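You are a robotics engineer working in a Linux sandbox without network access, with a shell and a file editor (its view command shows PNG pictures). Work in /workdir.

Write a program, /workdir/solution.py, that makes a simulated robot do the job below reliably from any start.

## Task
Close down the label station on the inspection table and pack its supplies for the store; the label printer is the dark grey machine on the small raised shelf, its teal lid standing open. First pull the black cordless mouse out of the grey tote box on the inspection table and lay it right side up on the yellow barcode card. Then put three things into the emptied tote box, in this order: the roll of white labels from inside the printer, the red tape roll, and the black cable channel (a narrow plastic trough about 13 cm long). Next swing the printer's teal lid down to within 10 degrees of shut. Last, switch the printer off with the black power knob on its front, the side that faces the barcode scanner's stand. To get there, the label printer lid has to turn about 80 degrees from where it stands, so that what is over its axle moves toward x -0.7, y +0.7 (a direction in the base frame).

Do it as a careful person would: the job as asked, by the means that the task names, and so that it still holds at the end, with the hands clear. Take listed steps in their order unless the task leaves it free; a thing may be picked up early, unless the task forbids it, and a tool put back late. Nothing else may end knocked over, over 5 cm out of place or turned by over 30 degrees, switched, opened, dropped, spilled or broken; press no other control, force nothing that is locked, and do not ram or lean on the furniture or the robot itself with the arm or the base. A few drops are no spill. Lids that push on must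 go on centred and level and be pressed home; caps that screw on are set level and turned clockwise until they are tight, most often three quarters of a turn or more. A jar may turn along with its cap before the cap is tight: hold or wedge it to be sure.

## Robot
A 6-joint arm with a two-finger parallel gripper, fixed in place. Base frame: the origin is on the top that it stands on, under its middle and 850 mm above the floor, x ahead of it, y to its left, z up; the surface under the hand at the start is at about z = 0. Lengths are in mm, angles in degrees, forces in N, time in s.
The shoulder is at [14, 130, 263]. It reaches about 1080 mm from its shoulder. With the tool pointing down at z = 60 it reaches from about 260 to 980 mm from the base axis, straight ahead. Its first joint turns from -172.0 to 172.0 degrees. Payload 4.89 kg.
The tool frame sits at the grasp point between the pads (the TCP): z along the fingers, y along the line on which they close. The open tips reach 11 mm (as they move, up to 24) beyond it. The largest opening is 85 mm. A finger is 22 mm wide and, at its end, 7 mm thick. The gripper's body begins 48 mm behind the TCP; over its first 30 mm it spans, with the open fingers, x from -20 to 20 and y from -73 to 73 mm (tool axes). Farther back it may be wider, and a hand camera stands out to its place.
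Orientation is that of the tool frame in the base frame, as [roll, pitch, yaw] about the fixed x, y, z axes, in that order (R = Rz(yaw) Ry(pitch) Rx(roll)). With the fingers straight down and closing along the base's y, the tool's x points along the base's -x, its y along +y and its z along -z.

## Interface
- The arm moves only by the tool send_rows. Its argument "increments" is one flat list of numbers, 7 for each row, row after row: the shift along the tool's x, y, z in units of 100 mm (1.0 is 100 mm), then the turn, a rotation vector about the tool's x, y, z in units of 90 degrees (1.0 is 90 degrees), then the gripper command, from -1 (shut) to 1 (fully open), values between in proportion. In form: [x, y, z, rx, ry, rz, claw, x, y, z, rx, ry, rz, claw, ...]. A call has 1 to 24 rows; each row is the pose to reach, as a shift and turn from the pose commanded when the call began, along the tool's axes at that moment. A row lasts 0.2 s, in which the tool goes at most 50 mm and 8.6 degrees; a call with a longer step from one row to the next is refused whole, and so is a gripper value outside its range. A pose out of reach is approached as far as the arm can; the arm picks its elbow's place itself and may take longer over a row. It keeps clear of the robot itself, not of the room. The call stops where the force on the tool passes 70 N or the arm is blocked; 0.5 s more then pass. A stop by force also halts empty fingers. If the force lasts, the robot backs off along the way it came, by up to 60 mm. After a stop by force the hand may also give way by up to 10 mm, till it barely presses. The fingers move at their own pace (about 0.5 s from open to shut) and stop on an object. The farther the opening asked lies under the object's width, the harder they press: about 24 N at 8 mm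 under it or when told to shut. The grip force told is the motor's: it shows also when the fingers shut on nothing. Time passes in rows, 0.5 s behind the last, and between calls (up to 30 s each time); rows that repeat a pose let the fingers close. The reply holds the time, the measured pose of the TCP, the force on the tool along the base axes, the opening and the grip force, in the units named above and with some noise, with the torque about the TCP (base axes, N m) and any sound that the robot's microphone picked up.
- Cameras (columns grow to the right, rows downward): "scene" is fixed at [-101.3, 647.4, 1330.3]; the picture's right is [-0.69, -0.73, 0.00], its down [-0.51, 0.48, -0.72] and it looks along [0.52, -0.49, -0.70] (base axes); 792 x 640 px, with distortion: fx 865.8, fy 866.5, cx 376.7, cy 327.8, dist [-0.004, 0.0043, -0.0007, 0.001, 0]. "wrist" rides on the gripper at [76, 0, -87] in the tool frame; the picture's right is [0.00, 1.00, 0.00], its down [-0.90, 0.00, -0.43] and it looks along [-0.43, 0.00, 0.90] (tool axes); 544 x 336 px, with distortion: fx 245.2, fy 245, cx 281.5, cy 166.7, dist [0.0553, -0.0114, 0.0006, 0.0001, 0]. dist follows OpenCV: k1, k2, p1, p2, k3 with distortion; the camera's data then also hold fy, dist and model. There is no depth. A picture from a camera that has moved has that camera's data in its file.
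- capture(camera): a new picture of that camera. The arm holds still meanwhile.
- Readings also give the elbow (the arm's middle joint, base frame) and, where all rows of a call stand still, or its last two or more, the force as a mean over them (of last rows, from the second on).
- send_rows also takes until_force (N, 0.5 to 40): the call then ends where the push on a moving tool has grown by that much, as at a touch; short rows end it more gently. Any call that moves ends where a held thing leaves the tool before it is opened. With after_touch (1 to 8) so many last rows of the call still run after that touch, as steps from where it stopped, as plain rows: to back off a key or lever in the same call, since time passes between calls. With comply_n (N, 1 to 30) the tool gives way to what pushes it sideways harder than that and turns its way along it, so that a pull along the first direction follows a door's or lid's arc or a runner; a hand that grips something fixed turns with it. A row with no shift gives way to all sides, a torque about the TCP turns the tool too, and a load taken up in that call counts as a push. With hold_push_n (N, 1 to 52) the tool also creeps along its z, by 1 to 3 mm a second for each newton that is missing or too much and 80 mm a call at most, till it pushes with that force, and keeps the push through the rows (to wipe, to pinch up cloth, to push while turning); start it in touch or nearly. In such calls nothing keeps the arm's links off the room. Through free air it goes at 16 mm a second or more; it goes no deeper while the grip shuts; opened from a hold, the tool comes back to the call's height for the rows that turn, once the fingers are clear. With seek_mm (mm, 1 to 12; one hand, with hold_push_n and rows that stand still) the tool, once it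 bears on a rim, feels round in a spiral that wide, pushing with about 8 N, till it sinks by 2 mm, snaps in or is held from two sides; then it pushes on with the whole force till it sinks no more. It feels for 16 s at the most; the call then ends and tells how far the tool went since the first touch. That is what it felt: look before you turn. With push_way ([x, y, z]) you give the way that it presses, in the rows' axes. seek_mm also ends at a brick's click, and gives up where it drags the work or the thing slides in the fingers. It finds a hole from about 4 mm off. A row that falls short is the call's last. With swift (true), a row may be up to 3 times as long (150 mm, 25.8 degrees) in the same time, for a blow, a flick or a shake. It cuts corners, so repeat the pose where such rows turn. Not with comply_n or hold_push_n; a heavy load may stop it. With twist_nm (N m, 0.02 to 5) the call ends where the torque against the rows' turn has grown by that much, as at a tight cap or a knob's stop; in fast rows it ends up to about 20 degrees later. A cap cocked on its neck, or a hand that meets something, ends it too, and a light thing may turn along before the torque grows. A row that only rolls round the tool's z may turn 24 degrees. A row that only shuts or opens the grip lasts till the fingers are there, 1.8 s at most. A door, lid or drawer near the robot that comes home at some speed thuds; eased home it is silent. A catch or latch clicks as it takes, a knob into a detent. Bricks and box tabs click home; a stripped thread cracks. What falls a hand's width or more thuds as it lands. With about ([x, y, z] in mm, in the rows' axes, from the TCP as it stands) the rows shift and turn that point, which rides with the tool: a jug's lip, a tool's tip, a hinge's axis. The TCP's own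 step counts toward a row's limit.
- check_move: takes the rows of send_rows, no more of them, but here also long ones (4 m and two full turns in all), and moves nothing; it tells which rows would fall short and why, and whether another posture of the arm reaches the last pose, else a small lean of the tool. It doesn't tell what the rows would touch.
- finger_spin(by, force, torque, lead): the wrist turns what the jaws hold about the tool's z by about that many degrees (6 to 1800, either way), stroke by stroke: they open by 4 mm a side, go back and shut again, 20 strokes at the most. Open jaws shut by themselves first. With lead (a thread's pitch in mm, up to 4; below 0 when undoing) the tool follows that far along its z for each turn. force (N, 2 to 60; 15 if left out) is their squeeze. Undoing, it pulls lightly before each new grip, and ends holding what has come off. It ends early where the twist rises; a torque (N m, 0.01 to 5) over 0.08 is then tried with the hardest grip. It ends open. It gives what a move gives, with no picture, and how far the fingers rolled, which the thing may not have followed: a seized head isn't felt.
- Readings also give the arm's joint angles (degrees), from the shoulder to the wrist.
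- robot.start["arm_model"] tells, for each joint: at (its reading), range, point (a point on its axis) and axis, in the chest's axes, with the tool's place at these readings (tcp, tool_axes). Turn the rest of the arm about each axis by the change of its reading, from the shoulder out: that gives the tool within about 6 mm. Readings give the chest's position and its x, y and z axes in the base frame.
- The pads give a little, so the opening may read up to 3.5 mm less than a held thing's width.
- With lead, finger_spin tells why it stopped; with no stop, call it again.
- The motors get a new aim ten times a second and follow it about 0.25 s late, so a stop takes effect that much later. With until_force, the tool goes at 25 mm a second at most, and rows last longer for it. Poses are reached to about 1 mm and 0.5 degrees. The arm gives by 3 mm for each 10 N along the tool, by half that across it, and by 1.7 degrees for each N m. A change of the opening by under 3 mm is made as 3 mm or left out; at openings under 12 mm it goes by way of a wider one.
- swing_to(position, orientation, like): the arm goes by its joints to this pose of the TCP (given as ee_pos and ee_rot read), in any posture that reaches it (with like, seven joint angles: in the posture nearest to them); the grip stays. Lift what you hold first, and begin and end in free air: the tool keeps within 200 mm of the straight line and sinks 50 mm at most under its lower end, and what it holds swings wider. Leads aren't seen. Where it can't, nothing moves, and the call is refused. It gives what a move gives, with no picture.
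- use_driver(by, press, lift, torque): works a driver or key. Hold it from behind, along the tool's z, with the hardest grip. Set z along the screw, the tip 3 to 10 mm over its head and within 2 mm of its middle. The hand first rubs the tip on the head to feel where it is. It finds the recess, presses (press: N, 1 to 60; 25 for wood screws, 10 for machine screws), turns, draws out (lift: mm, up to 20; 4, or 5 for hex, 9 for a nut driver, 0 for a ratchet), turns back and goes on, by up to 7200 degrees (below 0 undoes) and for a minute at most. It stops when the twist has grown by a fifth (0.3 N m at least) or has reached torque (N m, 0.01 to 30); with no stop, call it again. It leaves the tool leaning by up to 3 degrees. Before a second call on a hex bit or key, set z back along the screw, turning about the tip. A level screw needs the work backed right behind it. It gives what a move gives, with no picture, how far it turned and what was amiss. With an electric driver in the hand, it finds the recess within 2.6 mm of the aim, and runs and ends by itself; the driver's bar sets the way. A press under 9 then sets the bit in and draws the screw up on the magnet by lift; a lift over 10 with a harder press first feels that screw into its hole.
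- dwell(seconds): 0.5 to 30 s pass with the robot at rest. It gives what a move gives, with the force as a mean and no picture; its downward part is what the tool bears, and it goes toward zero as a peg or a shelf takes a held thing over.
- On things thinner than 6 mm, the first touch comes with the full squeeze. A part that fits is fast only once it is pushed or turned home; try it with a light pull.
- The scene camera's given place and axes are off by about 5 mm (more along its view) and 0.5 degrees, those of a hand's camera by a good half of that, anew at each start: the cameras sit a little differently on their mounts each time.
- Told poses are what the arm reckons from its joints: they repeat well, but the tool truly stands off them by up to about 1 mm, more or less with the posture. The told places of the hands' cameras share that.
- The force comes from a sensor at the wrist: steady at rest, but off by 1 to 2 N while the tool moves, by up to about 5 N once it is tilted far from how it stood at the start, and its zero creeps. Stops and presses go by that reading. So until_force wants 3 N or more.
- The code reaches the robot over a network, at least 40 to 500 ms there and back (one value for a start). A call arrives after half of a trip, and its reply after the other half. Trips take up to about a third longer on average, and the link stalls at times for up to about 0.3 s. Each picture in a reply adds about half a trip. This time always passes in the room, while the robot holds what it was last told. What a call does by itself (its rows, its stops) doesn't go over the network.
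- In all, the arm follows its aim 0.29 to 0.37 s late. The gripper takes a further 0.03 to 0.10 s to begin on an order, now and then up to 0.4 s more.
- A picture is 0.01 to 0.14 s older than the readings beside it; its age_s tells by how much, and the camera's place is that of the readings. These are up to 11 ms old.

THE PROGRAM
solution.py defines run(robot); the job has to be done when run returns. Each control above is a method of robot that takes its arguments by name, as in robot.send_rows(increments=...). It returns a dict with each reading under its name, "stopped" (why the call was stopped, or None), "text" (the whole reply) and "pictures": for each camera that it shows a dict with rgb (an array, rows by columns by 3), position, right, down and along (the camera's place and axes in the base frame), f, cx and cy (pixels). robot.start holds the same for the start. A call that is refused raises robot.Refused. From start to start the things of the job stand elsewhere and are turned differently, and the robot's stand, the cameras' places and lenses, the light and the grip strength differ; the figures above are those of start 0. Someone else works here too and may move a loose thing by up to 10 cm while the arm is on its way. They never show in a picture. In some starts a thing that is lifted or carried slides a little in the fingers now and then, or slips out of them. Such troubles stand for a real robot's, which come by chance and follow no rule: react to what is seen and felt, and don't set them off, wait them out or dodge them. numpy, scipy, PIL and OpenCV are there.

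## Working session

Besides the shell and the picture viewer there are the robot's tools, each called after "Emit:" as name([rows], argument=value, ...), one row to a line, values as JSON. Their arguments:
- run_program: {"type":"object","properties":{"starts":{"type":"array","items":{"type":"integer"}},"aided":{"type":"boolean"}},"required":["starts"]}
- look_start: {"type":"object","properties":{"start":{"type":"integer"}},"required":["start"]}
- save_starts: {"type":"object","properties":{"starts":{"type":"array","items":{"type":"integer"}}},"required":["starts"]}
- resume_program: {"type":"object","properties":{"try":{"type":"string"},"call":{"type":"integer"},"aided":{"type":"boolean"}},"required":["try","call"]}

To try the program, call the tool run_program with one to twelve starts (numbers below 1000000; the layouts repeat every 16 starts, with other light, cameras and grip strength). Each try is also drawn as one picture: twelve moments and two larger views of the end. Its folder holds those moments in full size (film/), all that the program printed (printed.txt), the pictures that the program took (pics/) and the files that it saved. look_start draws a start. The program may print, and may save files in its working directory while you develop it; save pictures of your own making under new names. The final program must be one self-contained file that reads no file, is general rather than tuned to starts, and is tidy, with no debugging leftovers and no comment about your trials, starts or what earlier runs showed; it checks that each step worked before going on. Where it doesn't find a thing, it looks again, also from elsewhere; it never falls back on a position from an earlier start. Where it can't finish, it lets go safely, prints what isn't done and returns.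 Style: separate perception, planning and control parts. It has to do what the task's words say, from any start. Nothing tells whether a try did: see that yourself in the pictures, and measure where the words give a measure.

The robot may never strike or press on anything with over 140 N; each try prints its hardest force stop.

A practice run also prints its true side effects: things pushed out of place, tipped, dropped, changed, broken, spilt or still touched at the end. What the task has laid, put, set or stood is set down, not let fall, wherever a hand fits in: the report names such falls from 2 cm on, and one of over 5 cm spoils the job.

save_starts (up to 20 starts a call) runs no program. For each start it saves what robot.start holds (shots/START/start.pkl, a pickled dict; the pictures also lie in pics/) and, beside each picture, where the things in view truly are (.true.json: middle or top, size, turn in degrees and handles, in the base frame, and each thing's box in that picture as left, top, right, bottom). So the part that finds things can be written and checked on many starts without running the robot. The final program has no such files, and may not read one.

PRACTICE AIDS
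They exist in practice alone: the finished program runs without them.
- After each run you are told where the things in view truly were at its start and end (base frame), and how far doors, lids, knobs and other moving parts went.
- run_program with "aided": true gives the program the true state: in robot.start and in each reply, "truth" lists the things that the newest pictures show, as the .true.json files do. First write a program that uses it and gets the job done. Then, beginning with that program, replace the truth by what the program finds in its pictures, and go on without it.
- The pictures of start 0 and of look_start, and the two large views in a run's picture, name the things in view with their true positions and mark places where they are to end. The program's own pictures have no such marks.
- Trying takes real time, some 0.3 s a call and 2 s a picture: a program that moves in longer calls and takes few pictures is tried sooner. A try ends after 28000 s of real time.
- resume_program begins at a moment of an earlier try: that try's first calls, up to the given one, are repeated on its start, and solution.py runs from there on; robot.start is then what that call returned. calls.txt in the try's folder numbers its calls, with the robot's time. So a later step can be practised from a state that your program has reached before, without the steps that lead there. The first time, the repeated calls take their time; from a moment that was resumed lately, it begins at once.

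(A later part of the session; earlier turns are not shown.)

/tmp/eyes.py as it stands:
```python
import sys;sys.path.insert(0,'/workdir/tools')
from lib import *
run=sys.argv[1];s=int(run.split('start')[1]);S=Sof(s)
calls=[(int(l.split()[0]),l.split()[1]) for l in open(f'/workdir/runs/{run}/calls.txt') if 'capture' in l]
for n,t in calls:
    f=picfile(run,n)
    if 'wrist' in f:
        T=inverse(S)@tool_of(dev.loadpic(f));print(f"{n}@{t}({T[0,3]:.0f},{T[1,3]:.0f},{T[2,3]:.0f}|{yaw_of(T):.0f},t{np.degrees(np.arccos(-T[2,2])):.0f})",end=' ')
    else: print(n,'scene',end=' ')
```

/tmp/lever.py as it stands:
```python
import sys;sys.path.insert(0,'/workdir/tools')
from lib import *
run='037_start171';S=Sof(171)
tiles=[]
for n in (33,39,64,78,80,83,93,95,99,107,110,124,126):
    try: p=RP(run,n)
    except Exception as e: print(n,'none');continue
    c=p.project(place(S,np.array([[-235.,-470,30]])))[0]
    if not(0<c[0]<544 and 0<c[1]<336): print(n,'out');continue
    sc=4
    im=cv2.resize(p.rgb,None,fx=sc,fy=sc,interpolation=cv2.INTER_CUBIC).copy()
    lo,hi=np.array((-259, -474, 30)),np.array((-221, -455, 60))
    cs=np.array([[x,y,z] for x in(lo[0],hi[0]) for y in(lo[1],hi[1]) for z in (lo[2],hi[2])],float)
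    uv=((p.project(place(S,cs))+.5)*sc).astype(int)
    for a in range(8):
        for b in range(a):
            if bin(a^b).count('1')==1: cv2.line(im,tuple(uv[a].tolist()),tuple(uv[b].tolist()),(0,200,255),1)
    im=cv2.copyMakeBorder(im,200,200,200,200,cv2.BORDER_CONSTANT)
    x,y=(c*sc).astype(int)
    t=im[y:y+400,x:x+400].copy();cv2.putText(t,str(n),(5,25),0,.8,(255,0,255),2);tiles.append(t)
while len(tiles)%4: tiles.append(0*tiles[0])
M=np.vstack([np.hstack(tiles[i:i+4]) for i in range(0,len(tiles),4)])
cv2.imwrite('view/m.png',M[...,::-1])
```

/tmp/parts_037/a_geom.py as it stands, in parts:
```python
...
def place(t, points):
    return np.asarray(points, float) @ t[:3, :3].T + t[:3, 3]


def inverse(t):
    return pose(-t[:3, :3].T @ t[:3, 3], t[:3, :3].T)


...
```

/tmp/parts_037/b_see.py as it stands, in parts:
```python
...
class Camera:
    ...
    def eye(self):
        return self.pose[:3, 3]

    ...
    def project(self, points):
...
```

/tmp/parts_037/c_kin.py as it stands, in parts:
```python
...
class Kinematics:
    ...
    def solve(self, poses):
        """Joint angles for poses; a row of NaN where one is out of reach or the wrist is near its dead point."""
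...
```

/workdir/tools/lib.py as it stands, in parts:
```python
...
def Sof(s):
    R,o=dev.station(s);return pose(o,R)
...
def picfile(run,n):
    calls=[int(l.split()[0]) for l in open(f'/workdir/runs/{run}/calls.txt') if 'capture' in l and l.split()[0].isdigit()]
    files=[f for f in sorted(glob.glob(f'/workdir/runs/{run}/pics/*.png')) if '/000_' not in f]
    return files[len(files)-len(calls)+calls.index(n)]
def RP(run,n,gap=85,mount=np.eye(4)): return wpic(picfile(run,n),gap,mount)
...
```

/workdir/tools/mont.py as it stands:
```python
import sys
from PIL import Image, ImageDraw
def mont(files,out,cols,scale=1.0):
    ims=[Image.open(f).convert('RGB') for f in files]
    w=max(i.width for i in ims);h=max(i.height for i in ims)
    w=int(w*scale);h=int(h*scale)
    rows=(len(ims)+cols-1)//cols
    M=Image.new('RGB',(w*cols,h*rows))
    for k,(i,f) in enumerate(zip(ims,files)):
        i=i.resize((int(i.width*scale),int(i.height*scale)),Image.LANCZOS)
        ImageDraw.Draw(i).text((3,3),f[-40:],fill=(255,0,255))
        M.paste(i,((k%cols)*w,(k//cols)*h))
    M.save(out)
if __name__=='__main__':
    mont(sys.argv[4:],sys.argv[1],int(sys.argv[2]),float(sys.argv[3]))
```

View /workdir/view/m.png

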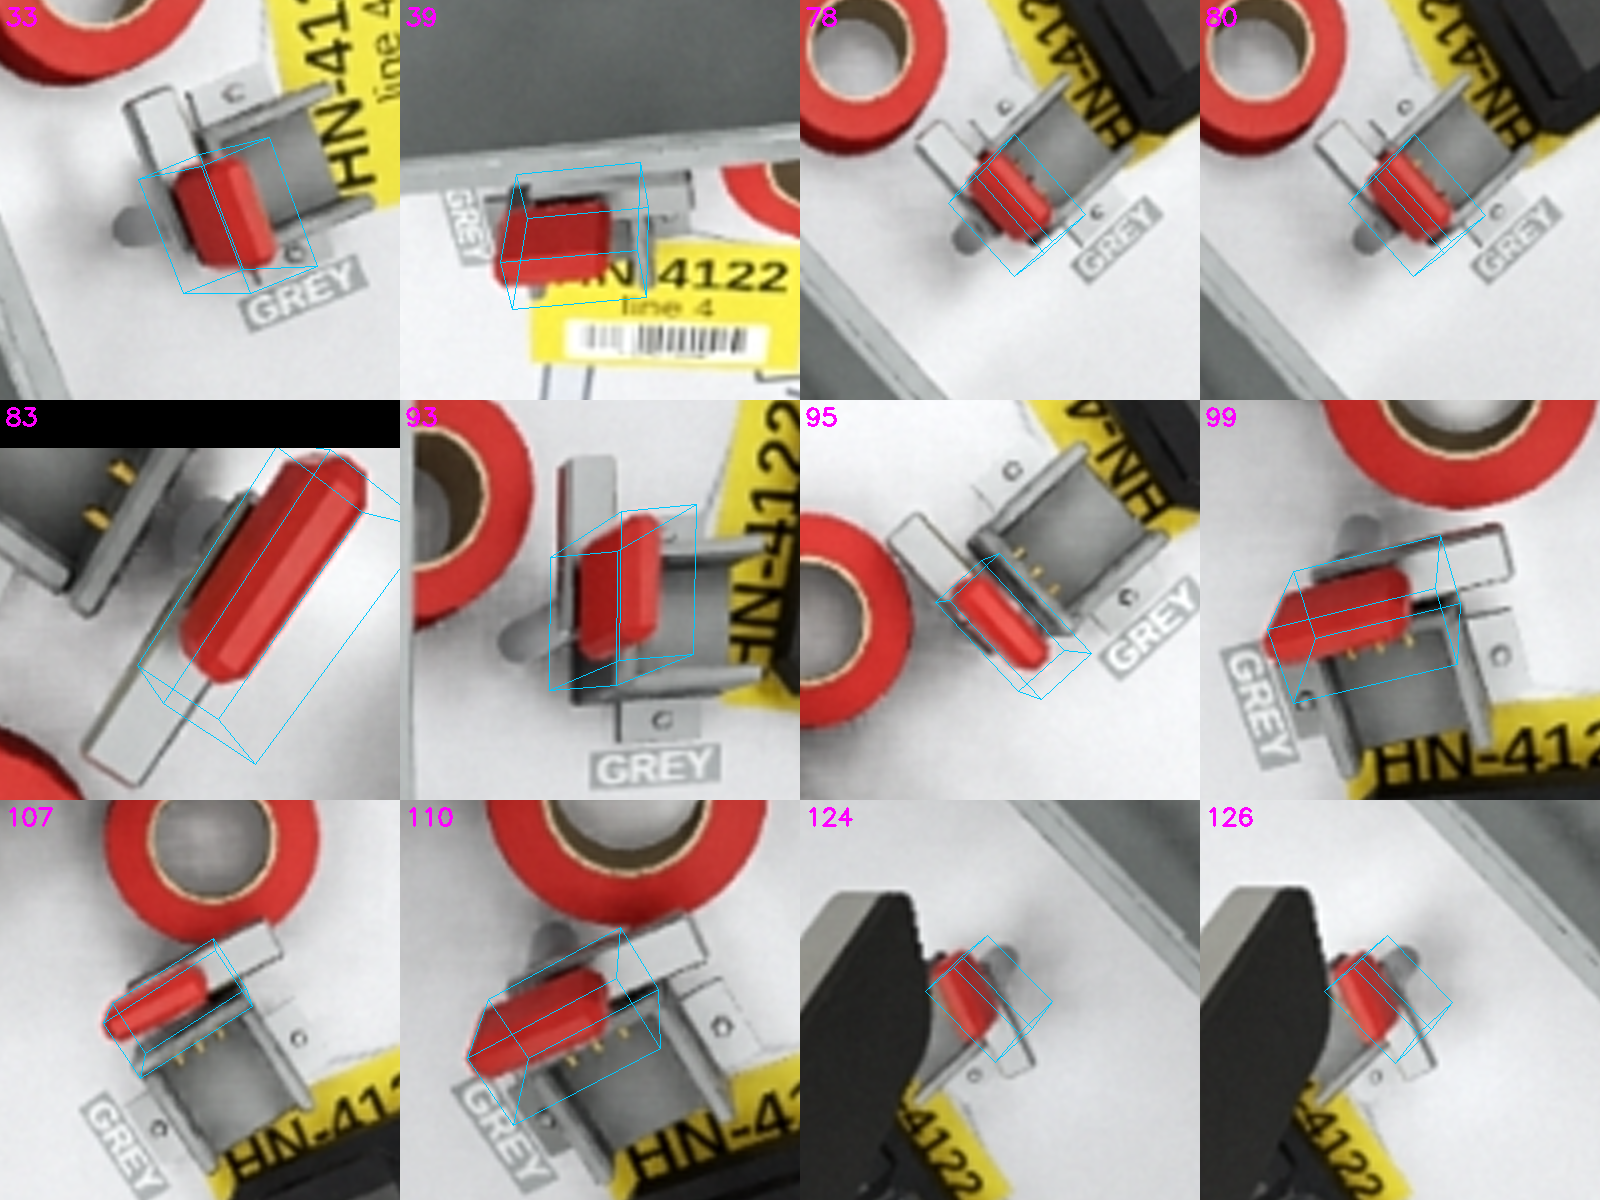

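```bash
cd /workdir && cat > /tmp/lever2.py <<'E'
import sys;sys.path.insert(0,'/workdir/tools')
from lib import *
run='037_start171';S=Sof(171)
# centroid of the red handle, triangulated per group of pictures
def rays(ns):
    out=[]
    for n in ns:
        p=RP(run,n)
        c=p.project(place(S,np.array([[-243.,-466,48]])))[0]
        if not(8<c[0]<536 and 8<c[1]<328): continue
        lab,k=ndimage.label(p.maps['red']>.5)
        best=None
        for i in range(1,k+1):
            ys,xs=np.nonzero(lab==i)
            if len(xs)<30: continue
            d=np.hypot(xs.mean()-c[0],ys.mean()-c[1])
            if d<18 and(best is None or d<best[0]): best=(d,xs.mean(),ys.mean(),len(xs))
        if best:
            r=p.rays(best[1:3]);Si=inverse(S);e=place(Si,p.eye);r=Si[:3,:3]@r
            at=e+r*(48-e[2])/r[2]
            print(n,'centroid at z48',at[:2].round(1),'ray',r.round(2),best[3]);out.append((e,r))
    if len(out)>1:
        A=sum(np.eye(3)-np.outer(r,r) for e,r in out);b=sum((np.eye(3)-np.outer(r,r))@e for e,r in out)
        print('  ->',np.linalg.solve(A,b).round(1))
for g in ((11,13,33,39,47,49,78,80,83),(93,95,99),(107,110),(117,124,126,128,130,132,135,137,139,141,145,148,162,164,194)): rays(g)
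E
python /tmp/lever2.py
```

```text
11 centroid at z48 [-235.3 -469. ] ray [ 0.08 -0.45 -0.89] 319
13 centroid at z48 [-238.3 -466.6] ray [-0.05  0.25 -0.97] 330
33 centroid at z48 [-238.1 -463.6] ray [-0.15 -0.52 -0.84] 537
39 centroid at z48 [-246.9 -464.3] ray [-0.2  -0.75 -0.63] 563
49 centroid at z48 [-245.9 -464.4] ray [ 0.14  0.43 -0.89] 1196
78 centroid at z48 [-235.8 -464.5] ray [ 0.01 -0.43 -0.9 ] 300
80 centroid at z48 [-235.9 -464.6] ray [ 0.01 -0.43 -0.9 ] 302
83 centroid at z48 [-244.8 -468.5] ray [-0.04  0.27 -0.96] 1379
  -> [-240.2 -465.7   47.3]
93 centroid at z48 [-237.1 -462.8] ray [ 0.25 -0.53 -0.81] 647
95 centroid at z48 [-236.5 -462.9] ray [-0.13 -0.13 -0.98] 304
99 centroid at z48 [-245.8 -461.7] ray [-0.25 -0.4  -0.88] 660
  -> [-239.5 -459.8   54.4]
107 centroid at z48 [-244.5 -460.4] ray [-0.13 -0.13 -0.98] 300
110 centroid at z48 [-244.6 -460.3] ray [-0.31 -0.34 -0.89] 629
  -> [-244.5 -460.3   48.2]
117 centroid at z48 [-243.7 -462.4] ray [ 0.41 -0.65 -0.64] 137
124 centroid at z48 [-247.6 -469.8] ray [ 0.   -0.44 -0.9 ] 235
126 centroid at z48 [-246.8 -469.7] ray [-0.   -0.44 -0.9 ] 234
130 centroid at z48 [-238.7 -473.3] ray [ 0.41 -0.44 -0.8 ] 449
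135 centroid at z48 [-234.4 -469.9] ray [ 0.26 -0.28 -0.93] 388
137 centroid at z48 [-236.1 -467.7] ray [-0.05 -0.26 -0.96] 384
141 centroid at z48 [-239.  -464.1] ray [-0.3  -0.54 -0.79] 606
162 centroid at z48 [-245.6 -471.2] ray [ 0.   -0.44 -0.9 ] 249
194 centroid at z48 [-235.1 -468.9] ray [ 0.01 -0.41 -0.91] 234
  -> [-240.8 -469.3   47.1]
```

```bash
cd /workdir && python - <<'E'
import sys;sys.path.insert(0,'tools')
from lib import *
from mont import mont
run='037_start171'
fs=[picfile(run,n) for n in (11,13,16,23,25,33,35,39,49)]
mont(fs,'view/m2.png',3,1.0)
E
python /tmp/eyes.py 037_start171 | tr ' ' '\n' | awk -F@ '$1>=11 && $1<=49' | tr '\n' ' '; sed -n 14,40p runs/037_start171/calls.txt | tr '\n' ';'
```

```text
11@26.9(-274,-238,317|-84,t21) 13@31.7(-203,-508,226|-123,t22) 16@36.6(-261,-284,163|-90,t10) 23@56.2(-286,-257,232|-43,t21) 25@59.0(-287,-258,317|-43,t21) 33@78.7(-223,-269,231|-23,t21) 35@82.5(-245,-248,317|-83,t22) 39@97.0(-193,-299,162|83,t0) 47@118.8(-185,-615,245|165,t38) 49@122.1(-203,-572,158|171,t1) 14 33.2 s send_rows;15 36.5 s send_rows;16 36.6 s capture;17 39.2 s send_rows;18 45.6 s send_rows;19 47.4 s send_rows;20 49.7 s send_rows;21 53.3 s send_rows;22 56.1 s send_rows;23 56.2 s capture;24 58.9 s send_rows;25 59.0 s capture;26 62.8 s send_rows;27 65.2 s send_rows;28 70.0 s send_rows;29 71.8 s send_rows;30 73.7 s send_rows;31 76.7 s send_rows;32 78.6 s send_rows;33 78.7 s capture;34 82.3 s send_rows;35 82.5 s capture;36 87.3 s send_rows;37 93.6 s send_rows;38 96.9 s send_rows;39 97.0 s capture;40 99.7 s send_rows;
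```

View /workdir/view/m2.png

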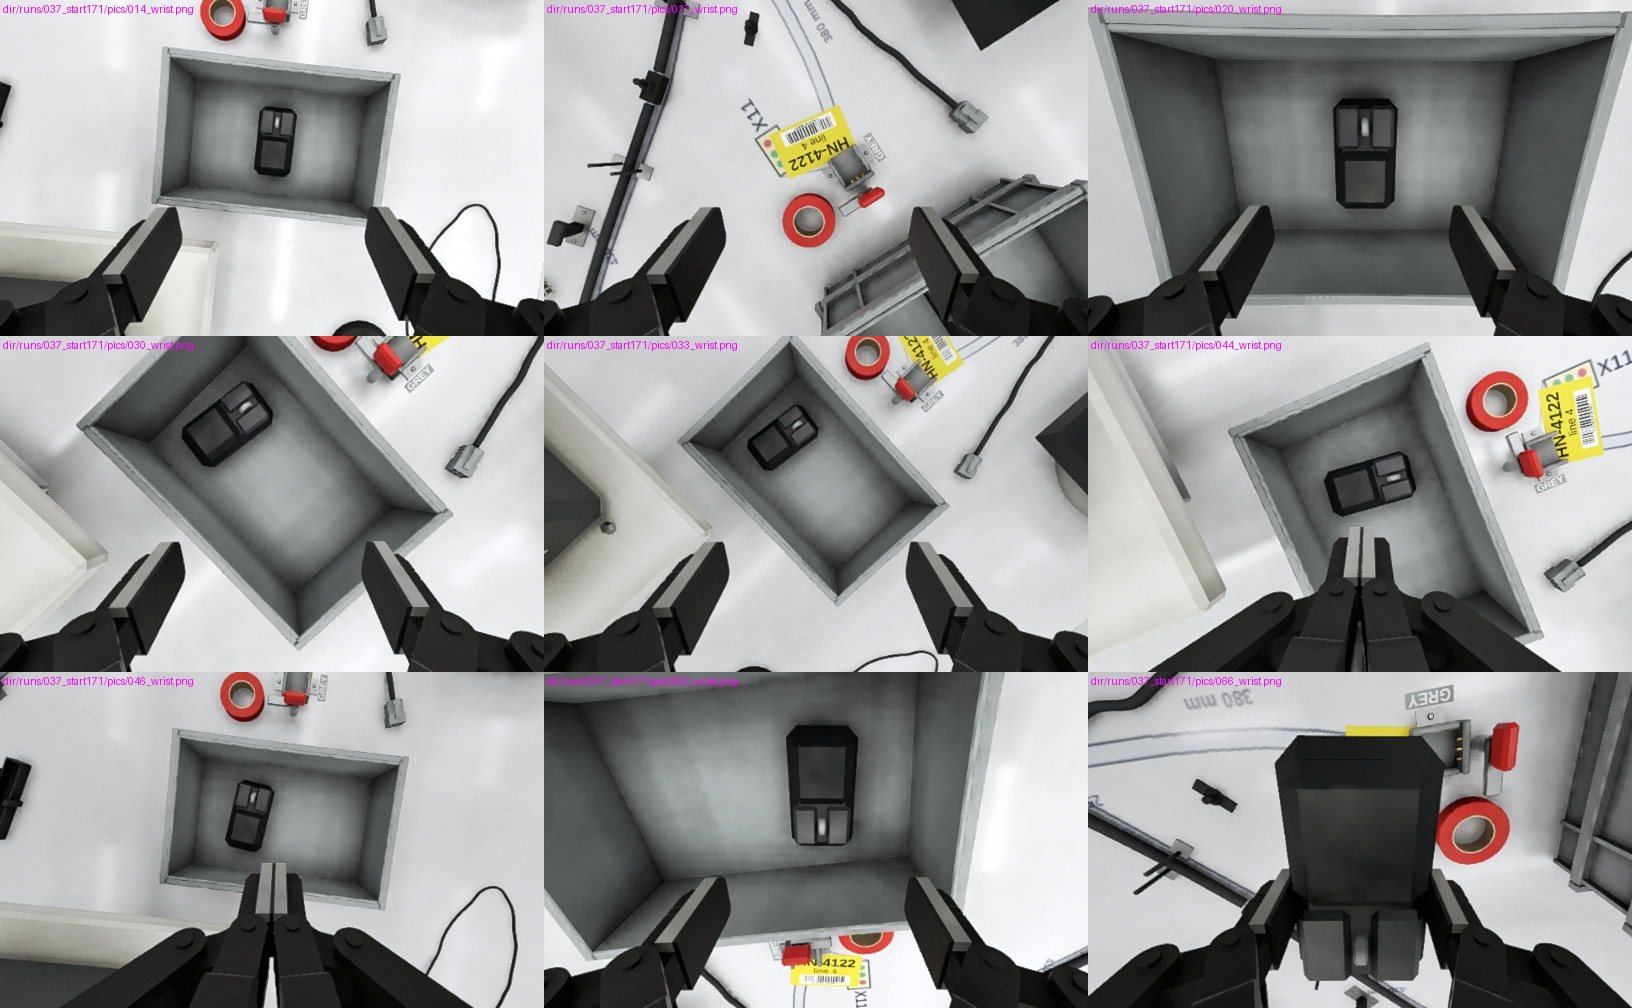

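```bash
cd /workdir && sed -i 's/^for n in (33.*/for n in (11,13,78,83,110,117,130,135,137,141,162,194):/; s#view/m.png#view/m3.png#' /tmp/lever.py && python /tmp/lever.py; python - <<'E'
import json,sys
sys.path.insert(0,'/workdir/tools')
from lib import *
S=Sof(11)
for c in('scene','wrist'):
    for t in json.load(open(f'/workdir/shots/11/pics/000_{c}.true.json'))['things']:
        p=np.array(t.get('centre',t.get('top')),float)
        if 'clamp' in t['name'] or 'holder' in t['name']: print(c,t['name'],place(inverse(S),p).round(0),{k:v for k,v in t.items() if k not in('name','box')})
E
```

```text
(no output)
```

View /workdir/view/m3.png

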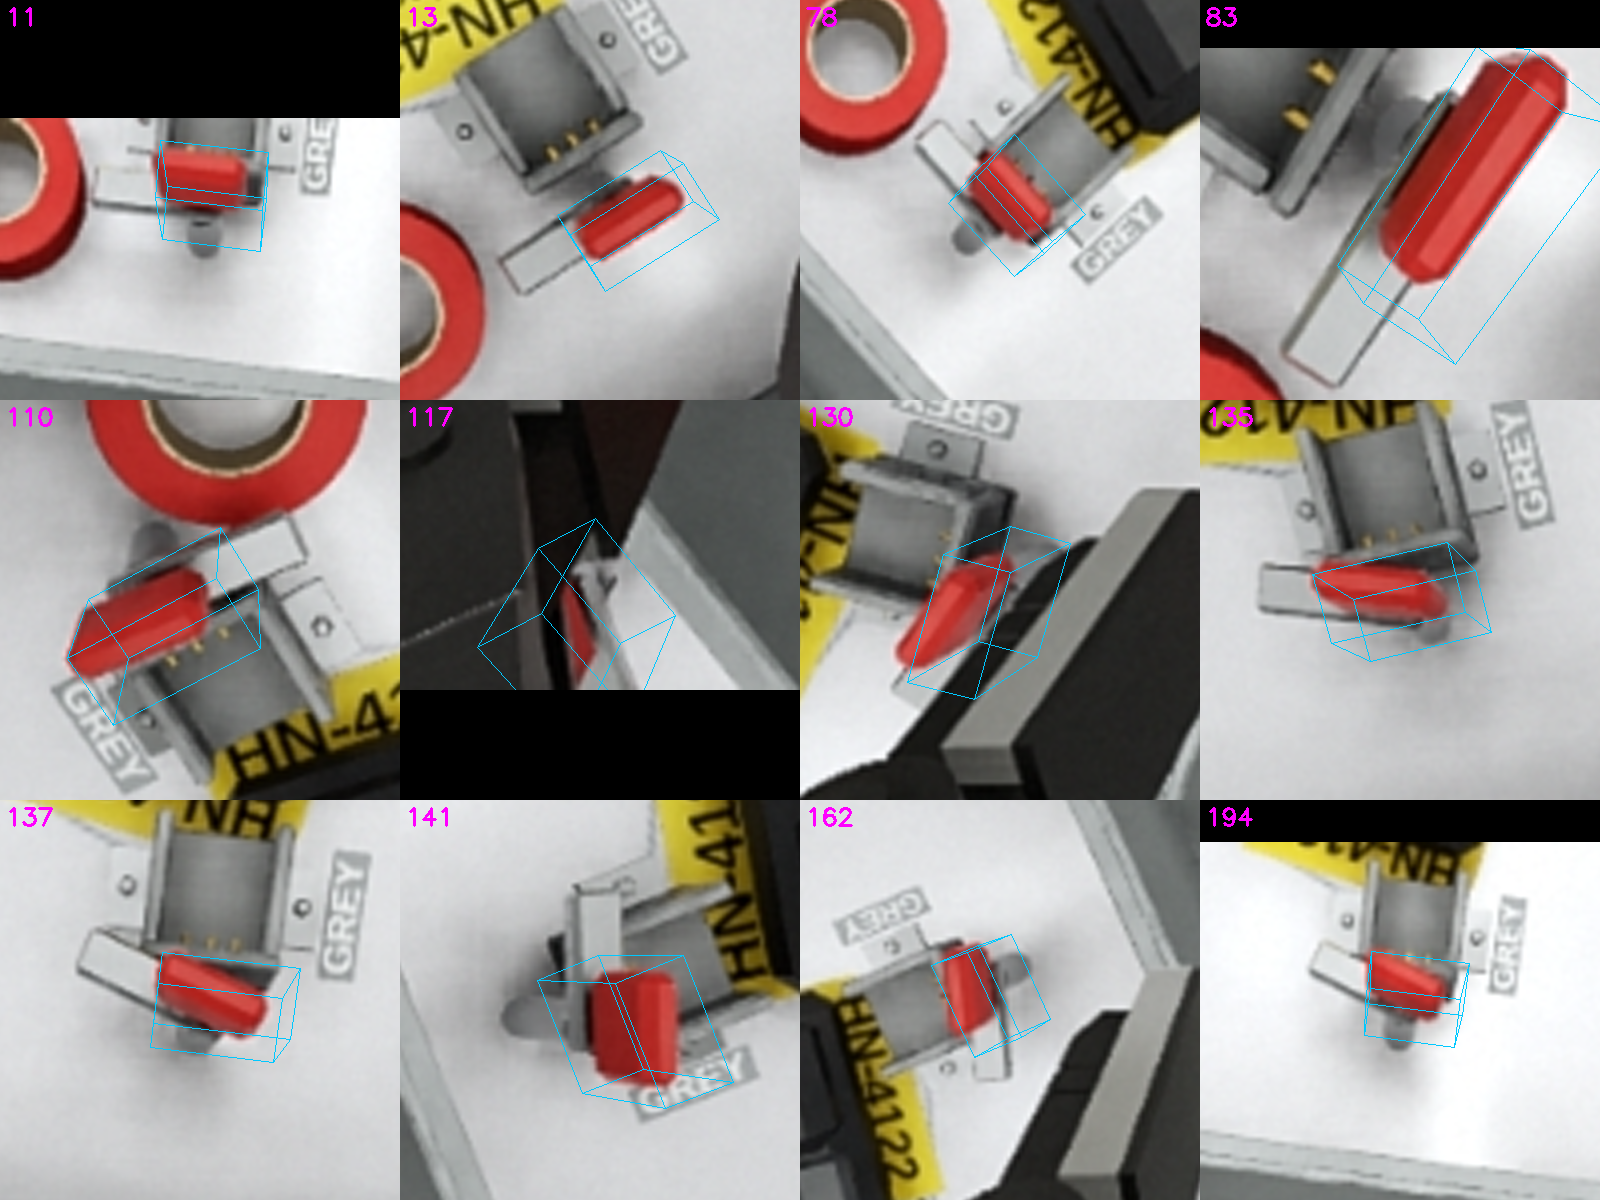

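Emit:
save_starts(starts=[1000,1001,1002,1003,1004,1005,1006,1007,1008,1009,1010,1011,1012,1013,1014,1015,1016,1017,1018,1019])

```text
shots/1000: start.pkl, pics/000_scene.true.json, pics/000_wrist.true.json
shots/1001: start.pkl, pics/000_scene.true.json, pics/000_wrist.true.json
shots/1002: start.pkl, pics/000_scene.true.json, pics/000_wrist.true.json
shots/1003: start.pkl, pics/000_scene.true.json, pics/000_wrist.true.json
shots/1004: start.pkl, pics/000_scene.true.json, pics/000_wrist.true.json
shots/1005: start.pkl, pics/000_scene.true.json, pics/000_wrist.true.json
shots/1006: start.pkl, pics/000_scene.true.json, pics/000_wrist.true.json
shots/1007: start.pkl, pics/000_scene.true.json, pics/000_wrist.true.json
shots/1008: start.pkl, pics/000_scene.true.json, pics/000_wrist.true.json
shots/1009: start.pkl, pics/000_scene.true.json, pics/000_wrist.true.json
shots/1010: start.pkl, pics/000_scene.true.json, pics/000_wrist.true.json
shots/1011: start.pkl, pics/000_scene.true.json, pics/000_wrist.true.json
shots/1012: start.pkl, pics/000_scene.true.json, pics/000_wrist.true.json
shots/1013: start.pkl, pics/000_scene.true.json, pics/000_wrist.true.json
shots/1014: start.pkl, pics/000_scene.true.json, pics/000_wrist.true.json
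shots/1015: start.pkl, pics/000_scene.true.json, pics/000_wrist.true.json
shots/1016: start.pkl, pics/000_scene.true.json, pics/000_wrist.true.json
shots/1017: start.pkl, pics/000_scene.true.json, pics/000_wrist.true.json
shots/1018: start.pkl, pics/000_scene.true.json, pics/000_wrist.true.json
shots/1019: start.pkl, pics/000_scene.true.json, pics/000_wrist.true.json
```

```bash
cd /workdir && ls shots | sort -n | tr '\n' ' '; cat tools/dev.py tools/dry.py; sed -n 150,266p parts/c_kin.py
```

```text
0 1 2 3 4 5 6 7 8 9 10 11 12 13 14 15 1000 1001 1002 1003 1004 1005 1006 1007 1008 1009 1010 1011 1012 1013 1014 1015 1016 1017 1018 1019 import json,pickle,numpy as np,cv2
from PIL import Image, ImageDraw
def load_start(s): return pickle.load(open(f'/workdir/shots/{s}/start.pkl','rb'))
def truth(s):
    T={}
    for c in('scene','wrist'):
        for t in json.load(open(f'/workdir/shots/{s}/pics/000_{c}.true.json'))['things']: T[t['name']]=t
    return T
def station(s):
    T=truth(s%16); a=np.array(T['label printer power switch']['axis']); yaw=np.radians(round(np.degrees(np.arctan2(a[1],a[0]))/45)*45)
    R=np.array([[np.cos(yaw),-np.sin(yaw),0],[np.sin(yaw),np.cos(yaw),0],[0,0,1]])
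    es=[np.array(T['label roll']['centre'])-R@[0,0,324],np.array(T['label printer lid']['pivot'])-R@[78,0,395],np.array(T['label printer power switch']['pivot'])-R@[-150,-70,240],np.array(T['order 4107 tote box']['top'])-R@[-260,-285,4]]
    o=np.mean(es,0); o[2]=0
    return R,o
def loadpic(path):
    d=json.load(open(path[:-4]+'.json')); d={k:(np.array(v) if isinstance(v,list) else v) for k,v in d.items()}
    d['rgb']=np.array(Image.open(path).convert('RGB')); return d
def proj(p,X):
    X=np.atleast_2d(X)-p['position']; z=X@p['along']; x=X@p['right']/z; y=X@p['down']/z
    k1,k2,p1,p2,k3=p['dist']; r2=x*x+y*y; g=1+k1*r2+k2*r2**2+k3*r2**3
    return np.c_[p['f']*(x*g+2*p1*x*y+p2*(r2+2*x*x))+p['cx'],p['fy']*(y*g+p1*(r2+2*y*y)+2*p2*x*y)+p['cy']]
def ray(p,uv):
    K=np.array([[p['f'],0,p['cx']],[0,p['fy'],p['cy']],[0,0,1]])
    n=cv2.undistortPoints(np.array(uv,float).reshape(-1,1,2),K,np.array(p['dist'],float)).reshape(-1,2)
    d=n[:,:1]*p['right']+n[:,1:]*p['down']+p['along']; return d/np.linalg.norm(d,axis=1,keepdims=True)
def to_station(p,R,o):
    q=dict(p); q['position']=R.T@(p['position']-o)
    for k in('right','down','along'): q[k]=R.T@p[k]
    return q
def tri(obs):
    A=np.zeros((3,3));b=np.zeros(3)
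    for p,uv in obs:
        d=ray(p,uv)[0];M=np.eye(3)-np.outer(d,d);A+=M;b+=M@p['position']
    X=np.linalg.solve(A,b); return X,[np.round(proj(p,X)[0]-uv,1).tolist() for p,uv in obs]
def onplane(p,uv,ax,val):
    d=ray(p,uv); t=(val-p['position'][ax])/d[:,ax]; return p['position']+d*t[:,None]
def scene(s):
    return to_station(load_start(s)['pictures']['scene'],*station(s))
def box_edges(lo,hi):
    c=np.array([[x,y,z] for x in(lo[0],hi[0]) for y in(lo[1],hi[1]) for z in(lo[2],hi[2])],float)
    return [(c[i],c[j]) for i in range(8) for j in range(i) if bin(i^j).count('1')==1]
def overlay(p,edges,scale=2,crop=None,gamma=1.0,col=(255,0,255)):
    rgb=(255*(p['rgb']/255.)**gamma).astype(np.uint8)
    im=cv2.resize(rgb,None,fx=scale,fy=scale,interpolation=cv2.INTER_CUBIC)
    for a,b in edges:
        X=np.linspace(a,b,20); rel=X-p['position']; z=rel@p['along']
        ok=(z>5)&(np.linalg.norm(rel,axis=1)<z*1.9)
        uv=(proj(p,X)+.5)*scale-.5
        for i in range(19):
            if ok[i] and ok[i+1]: cv2.line(im,tuple((uv[i]*16).astype(int).tolist()),tuple((uv[i+1]*16).astype(int).tolist()),col,1,cv2.LINE_AA,4)
    if crop: im=im[crop[1]*scale:crop[3]*scale,crop[0]*scale:crop[2]*scale]
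    return im
def save(ims,path,cols=2):
    h=max(i.shape[0] for i in ims);w=max(i.shape[1] for i in ims);r=(len(ims)+cols-1)//cols
    M=np.zeros((h*r,w*cols,3),np.uint8)
    for k,i in enumerate(ims): M[k//cols*h:k//cols*h+i.shape[0],k%cols*w:k%cols*w+i.shape[1]]=i
    Image.fromarray(M).save(path)
def virt(p,target,f=700,size=(700,560),up=(0,0,1)):
    a=np.subtract(target,p['position']);a/=np.linalg.norm(a);r=np.cross(a,up);r/=np.linalg.norm(r);d=np.cross(a,r)
    q=dict(position=p['position'],along=a,right=r,down=d,f=f,fy=f,cx=size[0]/2,cy=size[1]/2,dist=np.zeros(5))
    x,y=np.meshgrid(np.arange(size[0]),np.arange(size[1]))
    D=((x-q['cx'])/f)[...,None]*r+((y-q['cy'])/f)[...,None]*d+a
    uv=proj(p,D.reshape(-1,3)*100+p['position']).reshape(size[1],size[0],2).astype(np.float32)
    q['rgb']=cv2.remap(p['rgb'],uv[...,0],uv[...,1],cv2.INTER_CUBIC);return q
def ortho(p,ax,val,lo,hi,sc=3,gamma=.5,grid=20):
    """picture projected on the plane X[ax]=val; lo/hi: (horizontal, vertical) ranges"""
    o=[i for i in range(3) if i!=ax]
    h=np.arange(lo[0],hi[0],1/sc);v=np.arange(hi[1],lo[1],-1/sc);H,V=np.meshgrid(h,v);X=np.zeros(H.shape+(3,));X[...,ax]=val;X[...,o[0]]=H;X[...,o[1]]=V
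    uv=proj(p,X.reshape(-1,3)).reshape(H.shape+(2,)).astype(np.float32)
    im=cv2.remap((255*(p['rgb']/255.)**gamma).astype(np.uint8),uv[...,0],uv[...,1],cv2.INTER_CUBIC)
    ov=im.copy()
    for g in range(int(np.ceil(lo[0]/grid))*grid,hi[0],grid):
        x=int((g-lo[0])*sc);cv2.line(ov,(x,0),(x,im.shape[0]),(255,255,0),1);cv2.putText(im,str(g),(x+1,10),0,.35,(255,0,255),1)
    for g in range(int(np.ceil(lo[1]/grid))*grid,hi[1],grid):
        y=int((hi[1]-g)*sc);cv2.line(ov,(0,y),(im.shape[1],y),(255,255,0),1);cv2.putText(im,str(g),(0,y-1),0,.35,(255,0,255),1)
    return cv2.addWeighted(im,.8,ov,.2,0)
def rp(run,n,s,cam='wrist'):
    return to_station(loadpic(f'/workdir/runs/{run}/pics/{n:03d}_{cam}.png'),*station(s))
import sys,time;sys.path.insert(0,'/workdir/tools')
import lib
from lib import *
G=lib.__dict__
class Fake:
    class Refused(Exception): pass
    def __init__(s,n,move=None):
        s.start=dev.load_start(n);s.kin=Kinematics(s.start);s.r=dict(s.start);s.S=Sof(n);s.n=0;s.t=0
        s.at={'mouse':tpose(n,'cordless mouse'),'barcode card':tpose(n,'route card'),'red tape roll':tpose(n,'tape roll'),'cable channel':tpose(n,'cable channel'),'tote box':s.S@pose((-260,-285,0)),'label roll':s.S@CRADLE}
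        if move: move(s)
        s.T=pose(s.r['ee_pos'],Rotation.from_euler('xyz',s.r['ee_rot'],degrees=True).as_matrix());s.held=None;s.lid=85;s.knob=45;s.out=[];s.least={}
    def send_rows(s,increments,until_force=None):
        T0=s.T;R=np.reshape(increments,(-1,7));s.n+=1;s.t+=.2*len(R)+.8;stop=None;st=s.job.station;Q=[]
        for r in R:
            T=T0@pose(r[:3]*100,Rotation.from_rotvec(r[3:6]*np.pi/2).as_matrix());d,a=separation(s.T,T);assert d<50 and a<8.6,(d,a)
            if s.held and until_force==5 and T[2,3]<s.rest: stop='touch';break
            if until_force==15 and s.step=='lid' and s.r['finger_gap']==0 and place(inverse(s.S),T[:3,3])[2]<416: stop='touch';s.lid=0;break
            s.T=T;q=s.kin.solve(T)[0]
            if np.isnan(q).any(): s.out.append('UNREACH');continue
            Q.append(q)
        g=(R[-1,6]+1)*42.5;p=place(inverse(s.S),s.T[:3,3])
        if g<1 and not s.held:
            near=[t for t in(st.mouse,st.roll,st.tape,st.channel) if s.at[t.name] is not None and np.linalg.norm(s.at[t.name][:3,3]+t.shape.size[2]/2*EZ-s.T[:3,3])<45]
            if near: s.held=near[0]
        if g>1 and s.held: s.at[s.held.name]=None;s.pending=s.held;s.held=None
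        if s.held: g=s.held.shape.width
        elif g<1 and np.linalg.norm(p-KNOB)<45: g=8.5;s.knob=-45
        if 19<g<21: s.lid=25
        s.r=dict(s.r,ee_pos=s.T[:3,3],ee_rot=Rotation.from_matrix(s.T[:3,:3]).as_euler('xyz',degrees=True),finger_gap=g,stopped=stop)
        if Q:
            s.r['joint angles']=np.insert(Q[-1],2,0)
            if st.printer is not None:
                c=Planner(s.kin,station_blocks(s.S)+tote_blocks(s.at['tote box'])+(lid_blocks(s.S,85) if s.step in('survey','mouse','roll','tape','channel') else []),g).clearance(np.array(Q),True).min();s.least[s.step]=min(s.least.get(s.step,99),round(c))
        return s.r
    def capture(s,camera):
        s.n+=1;d=dict(s.start['pictures'][camera])
        if camera=='wrist': C=s.T@s.job.arm.told_mount;d.update(position=C[:3,3],right=C[:3,0],down=C[:3,1],along=C[:3,2])
        return dict(s.r,pictures={camera:d})
def dry(n,move=None,verbose=True):
    F=Fake(n,move);job=F.job=Job(F);st=job.station
    G['find_printer']=lambda p:(F.S,1);G['find_lid_angle']=lambda p,S:(F.lid,1);G['find_knob_angle']=lambda p,S:(F.knob,1);G['lamp_is_lit']=lambda p,S:F.knob>0
    G['support']=lambda m:1;G['find_clutter']=lambda *a:NO_CLUTTER
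    st.refit_printer=lambda p:st.panel_pictures.append(p) if F.step=='survey' else None
    def sight(p,look,T,*a):
        P,_,act=(v[0] for v in look.edges.seen_from(p.eye,T[None]));return Sighting(T,look,1,(p.shows(P)&act).sum()/act.sum())
    G['sighting']=sight;G['stray_yellow']=lambda *a:0;G['find_roll_in_printer']=lambda p,S:F.at['label roll']
    def sightings(p,th,near=None):
        if F.at[th.name] is None: F.at[th.name]=th.pose
        return [sight(p.screened(st.screens(th)),th.shape.look,F.at[th.name])]
    st.sightings=sightings
    H=job.handling;pp=H.plan_pick;lf=H.landings_for;mv=st.move
    def plan(th,*a):
        r=pp(th,*a);F.pick=f'{th.name[:5]} t{r[0].tilt} l{np.degrees(np.arcsin(r[1].tool[2,1])):.0f} c{r[1].cost:.0f}';return r
    H.plan_pick=plan
    def move(poses,*a,**k):
        if k.get('until_force')==5:
            F.rest=poses[0][2,3]+27;T=shifted(poses[0],28*EZ);tg=F.at['barcode card' if F.held is st.mouse else 'tote box']
            e=inverse(tg)@T@inverse(st.grip.tool);c=Planner(F.kin,st.blocks(),release_opening(F.held.shape),load_balls(st.held.shape,st.grip) if F.held is not st.roll else np.zeros((0,4))).path_clearance([T],True)
            F.out.append(f"{F.pick if F.held is not st.roll else 'roll'}>({e[0,3]:.0f},{e[1,3]:.0f},{yaw_of(e):.0f})c{c:.0f}")
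        return mv(poses,*a,**k)
    st.move=move;t0=time.time();F.carry=[];fj=job.arm.follow_joints
    def follow_joints(route,pace):
        if st.held:
            P=np.array([place(inverse(F.S),(T@inverse(st.grip.tool))[:3,3]) for T in F.kin.forward(route)]);F.carry.append(f'{st.held.name[0]}{P[:,2].max():.0f}/{P[:,2].mean():.0f}/{np.linalg.norm(np.diff(P,axis=0),axis=1).sum():.0f}')
        return fj(route,pace)
    job.arm.follow_joints=follow_joints
    try:
        for F.step,f in(('survey',job.survey),('mouse',job.lay_mouse_on_card),('roll',lambda:job.pack(st.roll, 92)),('tape',lambda:job.pack(st.tape, -85)),('channel',lambda:job.pack(st.channel, -5)),('lid',job.shut_lid),('knob',job.switch_off),('end',job.withdraw)): f()
    except Failure as e: F.out.append(f'FAIL {F.step} {e}')
    print(n,' '.join(F.carry) if os.environ.get('CARRY') and 'FAIL' not in F.out[-1] else ' | '.join(F.out),list(F.least.values()),F.n,round(F.t),f'{time.time()-t0:.0f}s',flush=True)
if __name__=='__main__':
    for n in sys.argv[1:]: dry(int(n))
        radii = np.r_[arm_radii, self.hand[:, 3]]
        heights = centres[..., 2] - radii
        heights = heights[:, :-len(self.tips)] - self.landing_floor if landing else heights - self.TRAVEL_FLOOR
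        least = heights.min(axis=1)
        for obstacle, first in [(b, 0) for b in self.blocks] + [(ROBOT_MAST, 0), (ROBOT_STAND, 7), (ROBOT_TRUNK, 17)]:
            least = np.minimum(least, (block_distance(centres[:, first:], obstacle) - radii[first:]).min(axis=1))
        for links, first, allowance in ((slice(0, 7), 19, 0), (slice(11, 19), 36, 25)):
            apart = np.linalg.norm(centres[:, links, None] - centres[:, None, first:], axis=3)
            least = np.minimum(least, (apart - radii[links, None] - radii[first:]).min(axis=(1, 2)) + allowance)
        result[valid] = least
        return result

    def path_clearance(self, poses, landing=False):
        """The least clearance along consecutive tool poses."""
        q = self.kin.solve(poses)
        if np.isnan(q).any() or (len(q) > 1 and np.abs(np.diff(q, axis=0)).max() > 45):
            return self.NO_POSTURE
        return self.clearance(q, landing).min()

    @staticmethod
    def between(a, b, step=1.5):
        n = int(np.abs((b - a) * [1, 1, 0.8, 0.5, 0.5, 0.3]).max() / step) + 2
        return np.linspace(a, b, n)

    def route(self, start, goal):
        """Joint angles along a free way from start to goal, or None."""
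        ends = np.array([start, goal])
        slack = np.minimum(self.clearance(ends) - 1, self.TRAVEL_CLEARANCE)
        if slack[1] < -5:
            return None

        def free(a, b):
            q = self.between(a, b)
            away = np.abs((q[:, None] - ends) * [1, 1, 0.8, 0.5, 0.5, 0.3]).max(axis=2)
            needed = np.minimum(slack + 1.5 * np.maximum(away - 3, 0), self.TRAVEL_CLEARANCE).min(axis=1)
            return np.all(self.clearance(q) >= needed)

        corners = self._corners(start, goal, free)
        if corners is None:
            return None
        return np.concatenate([self.between(a, b, 0.5)[1:] for a, b in zip(corners, corners[1:])])

    def _corners(self, start, goal, free):
        if free(start, goal):
            return [start, goal]
        for way in sorted(self._detours(start, goal), key=self._toil)[:250]:
            if all(free(a, b) for a, b in zip(way, way[1:])):
                return way
        way = self._search(start, goal, free)
        if way is not None:
            for _ in range(3):
                way = self._shortened([q for a, b in zip(way, way[1:]) for q in (a, (a + b) / 2)] + [goal], free)
        return way

    def _detours(self, start, goal):
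        """Yields ways through postures that lie beside or over the straight way's ends and middle."""
        asides = [(0, 0), *circle(70, 8), *circle(150, 8)]
        moves = [(0, (*aside, rise)) for aside in asides for rise in (0, 60, 130, 220)]
        moves += [(60, 30 * EZ), (120, 60 * EZ)]
        poses = self.kin.forward([start, (start + goal) / 2, goal])
        q = self.kin.solve([shifted(backed(t, back), shift) for back, shift in moves for t in poses])
        for postures, usable in zip(q.reshape(-1, 3, 6), self.clearance(q).reshape(-1, 3) >= self.TRAVEL_CLEARANCE):
            yield from ([start, *postures[via], goal] for via in ([0], [1], [2], [0, 2]) if usable[via].all())

    def _toil(self, way):
        """Long ways cost more, and so do high ones, from which a load would fall far."""
        q = np.concatenate([np.linspace(a, b, 8) for a, b in zip(way, way[1:])])
        tcp = self.kin.links(q)[-1]
        steps = np.linalg.norm(np.diff(tcp, axis=0), axis=1) + 2 * joint_distance(q[1:], q[:-1])
        return steps @ tcp[1:, 2]

    def _search(self, start, goal, free):
        """Two random trees grow toward each other in joint space."""
        random = np.random.default_rng(0)
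        trees = [([start], [-1]), ([goal], [-1])]
        spread = np.array([30, 35, 35, 45, 35, 45])
        low = np.maximum(np.minimum(start, goal) - spread, self.kin.limits[:, 0])
        high = np.minimum(np.maximum(start, goal) + spread, self.kin.limits[:, 1])

        def extend(tree, target, stride):
            nodes, parents = tree
            parent = int(np.argmin(np.linalg.norm(np.array(nodes) - target, axis=1)))
            step = target - nodes[parent]
            new = nodes[parent] + step * min(1, stride / max(np.linalg.norm(step), 1e-6))
            if not free(nodes[parent], new):
                return False
            nodes.append(new)
            parents.append(parent)
            return True

        def branch(tree):
            (nodes, parents), way, k = tree, [], len(tree[0]) - 1
            while k >= 0:
                way.append(nodes[k])
                k = parents[k]
            return way

        for k in range(2500):
            this, other = trees[k % 2], trees[1 - k % 2]
            if extend(this, random.uniform(low, high), random.uniform(8, 35)):
                if extend(other, this[0][-1], np.inf):
                    return branch(trees[0])[::-1] + branch(trees[1])[1:]
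        return None

    @staticmethod
    def _shortened(way, free):
        short, k = [way[0]], 0
        while k < len(way) - 1:
            k = next((j for j in range(len(way) - 1, k + 1, -1) if free(way[k], way[j])), k + 1)
            short.append(way[k])
        return short


def joint_distance(q, reference):
    return np.nan_to_num(np.abs(q - reference) @ [1, 1, 1, 0.5, 0.5, 0.4])
```

Emit:
save_starts(starts=[1020,1021,1022,1023,1024,1025,1026,1027,1028,1029,1030,1031,1032,1033,1034,1035,1036,1037,1038,172])

```text
shots/1020: start.pkl, pics/000_scene.true.json, pics/000_wrist.true.json
shots/1021: start.pkl, pics/000_scene.true.json, pics/000_wrist.true.json
shots/1022: start.pkl, pics/000_scene.true.json, pics/000_wrist.true.json
shots/1023: start.pkl, pics/000_scene.true.json, pics/000_wrist.true.json
shots/1024: start.pkl, pics/000_scene.true.json, pics/000_wrist.true.json
shots/1025: start.pkl, pics/000_scene.true.json, pics/000_wrist.true.json
shots/1026: start.pkl, pics/000_scene.true.json, pics/000_wrist.true.json
shots/1027: start.pkl, pics/000_scene.true.json, pics/000_wrist.true.json
shots/1028: start.pkl, pics/000_scene.true.json, pics/000_wrist.true.json
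shots/1029: start.pkl, pics/000_scene.true.json, pics/000_wrist.true.json
shots/1030: start.pkl, pics/000_scene.true.json, pics/000_wrist.true.json
shots/1031: start.pkl, pics/000_scene.true.json, pics/000_wrist.true.json
shots/1032: start.pkl, pics/000_scene.true.json, pics/000_wrist.true.json
shots/1033: start.pkl, pics/000_scene.true.json, pics/000_wrist.true.json
shots/1034: start.pkl, pics/000_scene.true.json, pics/000_wrist.true.json
shots/1035: start.pkl, pics/000_scene.true.json, pics/000_wrist.true.json
shots/1036: start.pkl, pics/000_scene.true.json, pics/000_wrist.true.json
shots/1037: start.pkl, pics/000_scene.true.json, pics/000_wrist.true.json
shots/1038: start.pkl, pics/000_scene.true.json, pics/000_wrist.true.json
shots/172: start.pkl, pics/000_scene.true.json, pics/000_wrist.true.json
```

Emit:
save_starts(starts=[1039,1040,1041,1042,1043,1044,1045,1046,1047,1048,1049,1050,1051,1052,1053,1054,1055,1056,1057,1058])

```text
shots/1039: start.pkl, pics/000_scene.true.json, pics/000_wrist.true.json
shots/1040: start.pkl, pics/000_scene.true.json, pics/000_wrist.true.json
shots/1041: start.pkl, pics/000_scene.true.json, pics/000_wrist.true.json
shots/1042: start.pkl, pics/000_scene.true.json, pics/000_wrist.true.json
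shots/1043: start.pkl, pics/000_scene.true.json, pics/000_wrist.true.json
shots/1044: start.pkl, pics/000_scene.true.json, pics/000_wrist.true.json
shots/1045: start.pkl, pics/000_scene.true.json, pics/000_wrist.true.json
shots/1046: start.pkl, pics/000_scene.true.json, pics/000_wrist.true.json
shots/1047: start.pkl, pics/000_scene.true.json, pics/000_wrist.true.json
shots/1048: start.pkl, pics/000_scene.true.json, pics/000_wrist.true.json
shots/1049: start.pkl, pics/000_scene.true.json, pics/000_wrist.true.json
shots/1050: start.pkl, pics/000_scene.true.json, pics/000_wrist.true.json
shots/1051: start.pkl, pics/000_scene.true.json, pics/000_wrist.true.json
shots/1052: start.pkl, pics/000_scene.true.json, pics/000_wrist.true.json
shots/1053: start.pkl, pics/000_scene.true.json, pics/000_wrist.true.json
shots/1054: start.pkl, pics/000_scene.true.json, pics/000_wrist.true.json
shots/1055: start.pkl, pics/000_scene.true.json, pics/000_wrist.true.json
shots/1056: start.pkl, pics/000_scene.true.json, pics/000_wrist.true.json
shots/1057: start.pkl, pics/000_scene.true.json, pics/000_wrist.true.json
shots/1058: start.pkl, pics/000_scene.true.json, pics/000_wrist.true.json
```

Emit:
save_starts(starts=[1059,1060,1061,1062,1063,1064,1065,1066,1067,1068,1069,1070,1071,1072,1073,1074,1075,1076,1077,1078])

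```text
shots/1059: start.pkl, pics/000_scene.true.json, pics/000_wrist.true.json
shots/1060: start.pkl, pics/000_scene.true.json, pics/000_wrist.true.json
shots/1061: start.pkl, pics/000_scene.true.json, pics/000_wrist.true.json
shots/1062: start.pkl, pics/000_scene.true.json, pics/000_wrist.true.json
shots/1063: start.pkl, pics/000_scene.true.json, pics/000_wrist.true.json
shots/1064: start.pkl, pics/000_scene.true.json, pics/000_wrist.true.json
shots/1065: start.pkl, pics/000_scene.true.json, pics/000_wrist.true.json
shots/1066: start.pkl, pics/000_scene.true.json, pics/000_wrist.true.json
shots/1067: start.pkl, pics/000_scene.true.json, pics/000_wrist.true.json
shots/1068: start.pkl, pics/000_scene.true.json, pics/000_wrist.true.json
shots/1069: start.pkl, pics/000_scene.true.json, pics/000_wrist.true.json
shots/1070: start.pkl, pics/000_scene.true.json, pics/000_wrist.true.json
shots/1071: start.pkl, pics/000_scene.true.json, pics/000_wrist.true.json
shots/1072: start.pkl, pics/000_scene.true.json, pics/000_wrist.true.json
shots/1073: start.pkl, pics/000_scene.true.json, pics/000_wrist.true.json
shots/1074: start.pkl, pics/000_scene.true.json, pics/000_wrist.true.json
shots/1075: start.pkl, pics/000_scene.true.json, pics/000_wrist.true.json
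shots/1076: start.pkl, pics/000_scene.true.json, pics/000_wrist.true.json
shots/1077: start.pkl, pics/000_scene.true.json, pics/000_wrist.true.json
shots/1078: start.pkl, pics/000_scene.true.json, pics/000_wrist.true.json
```

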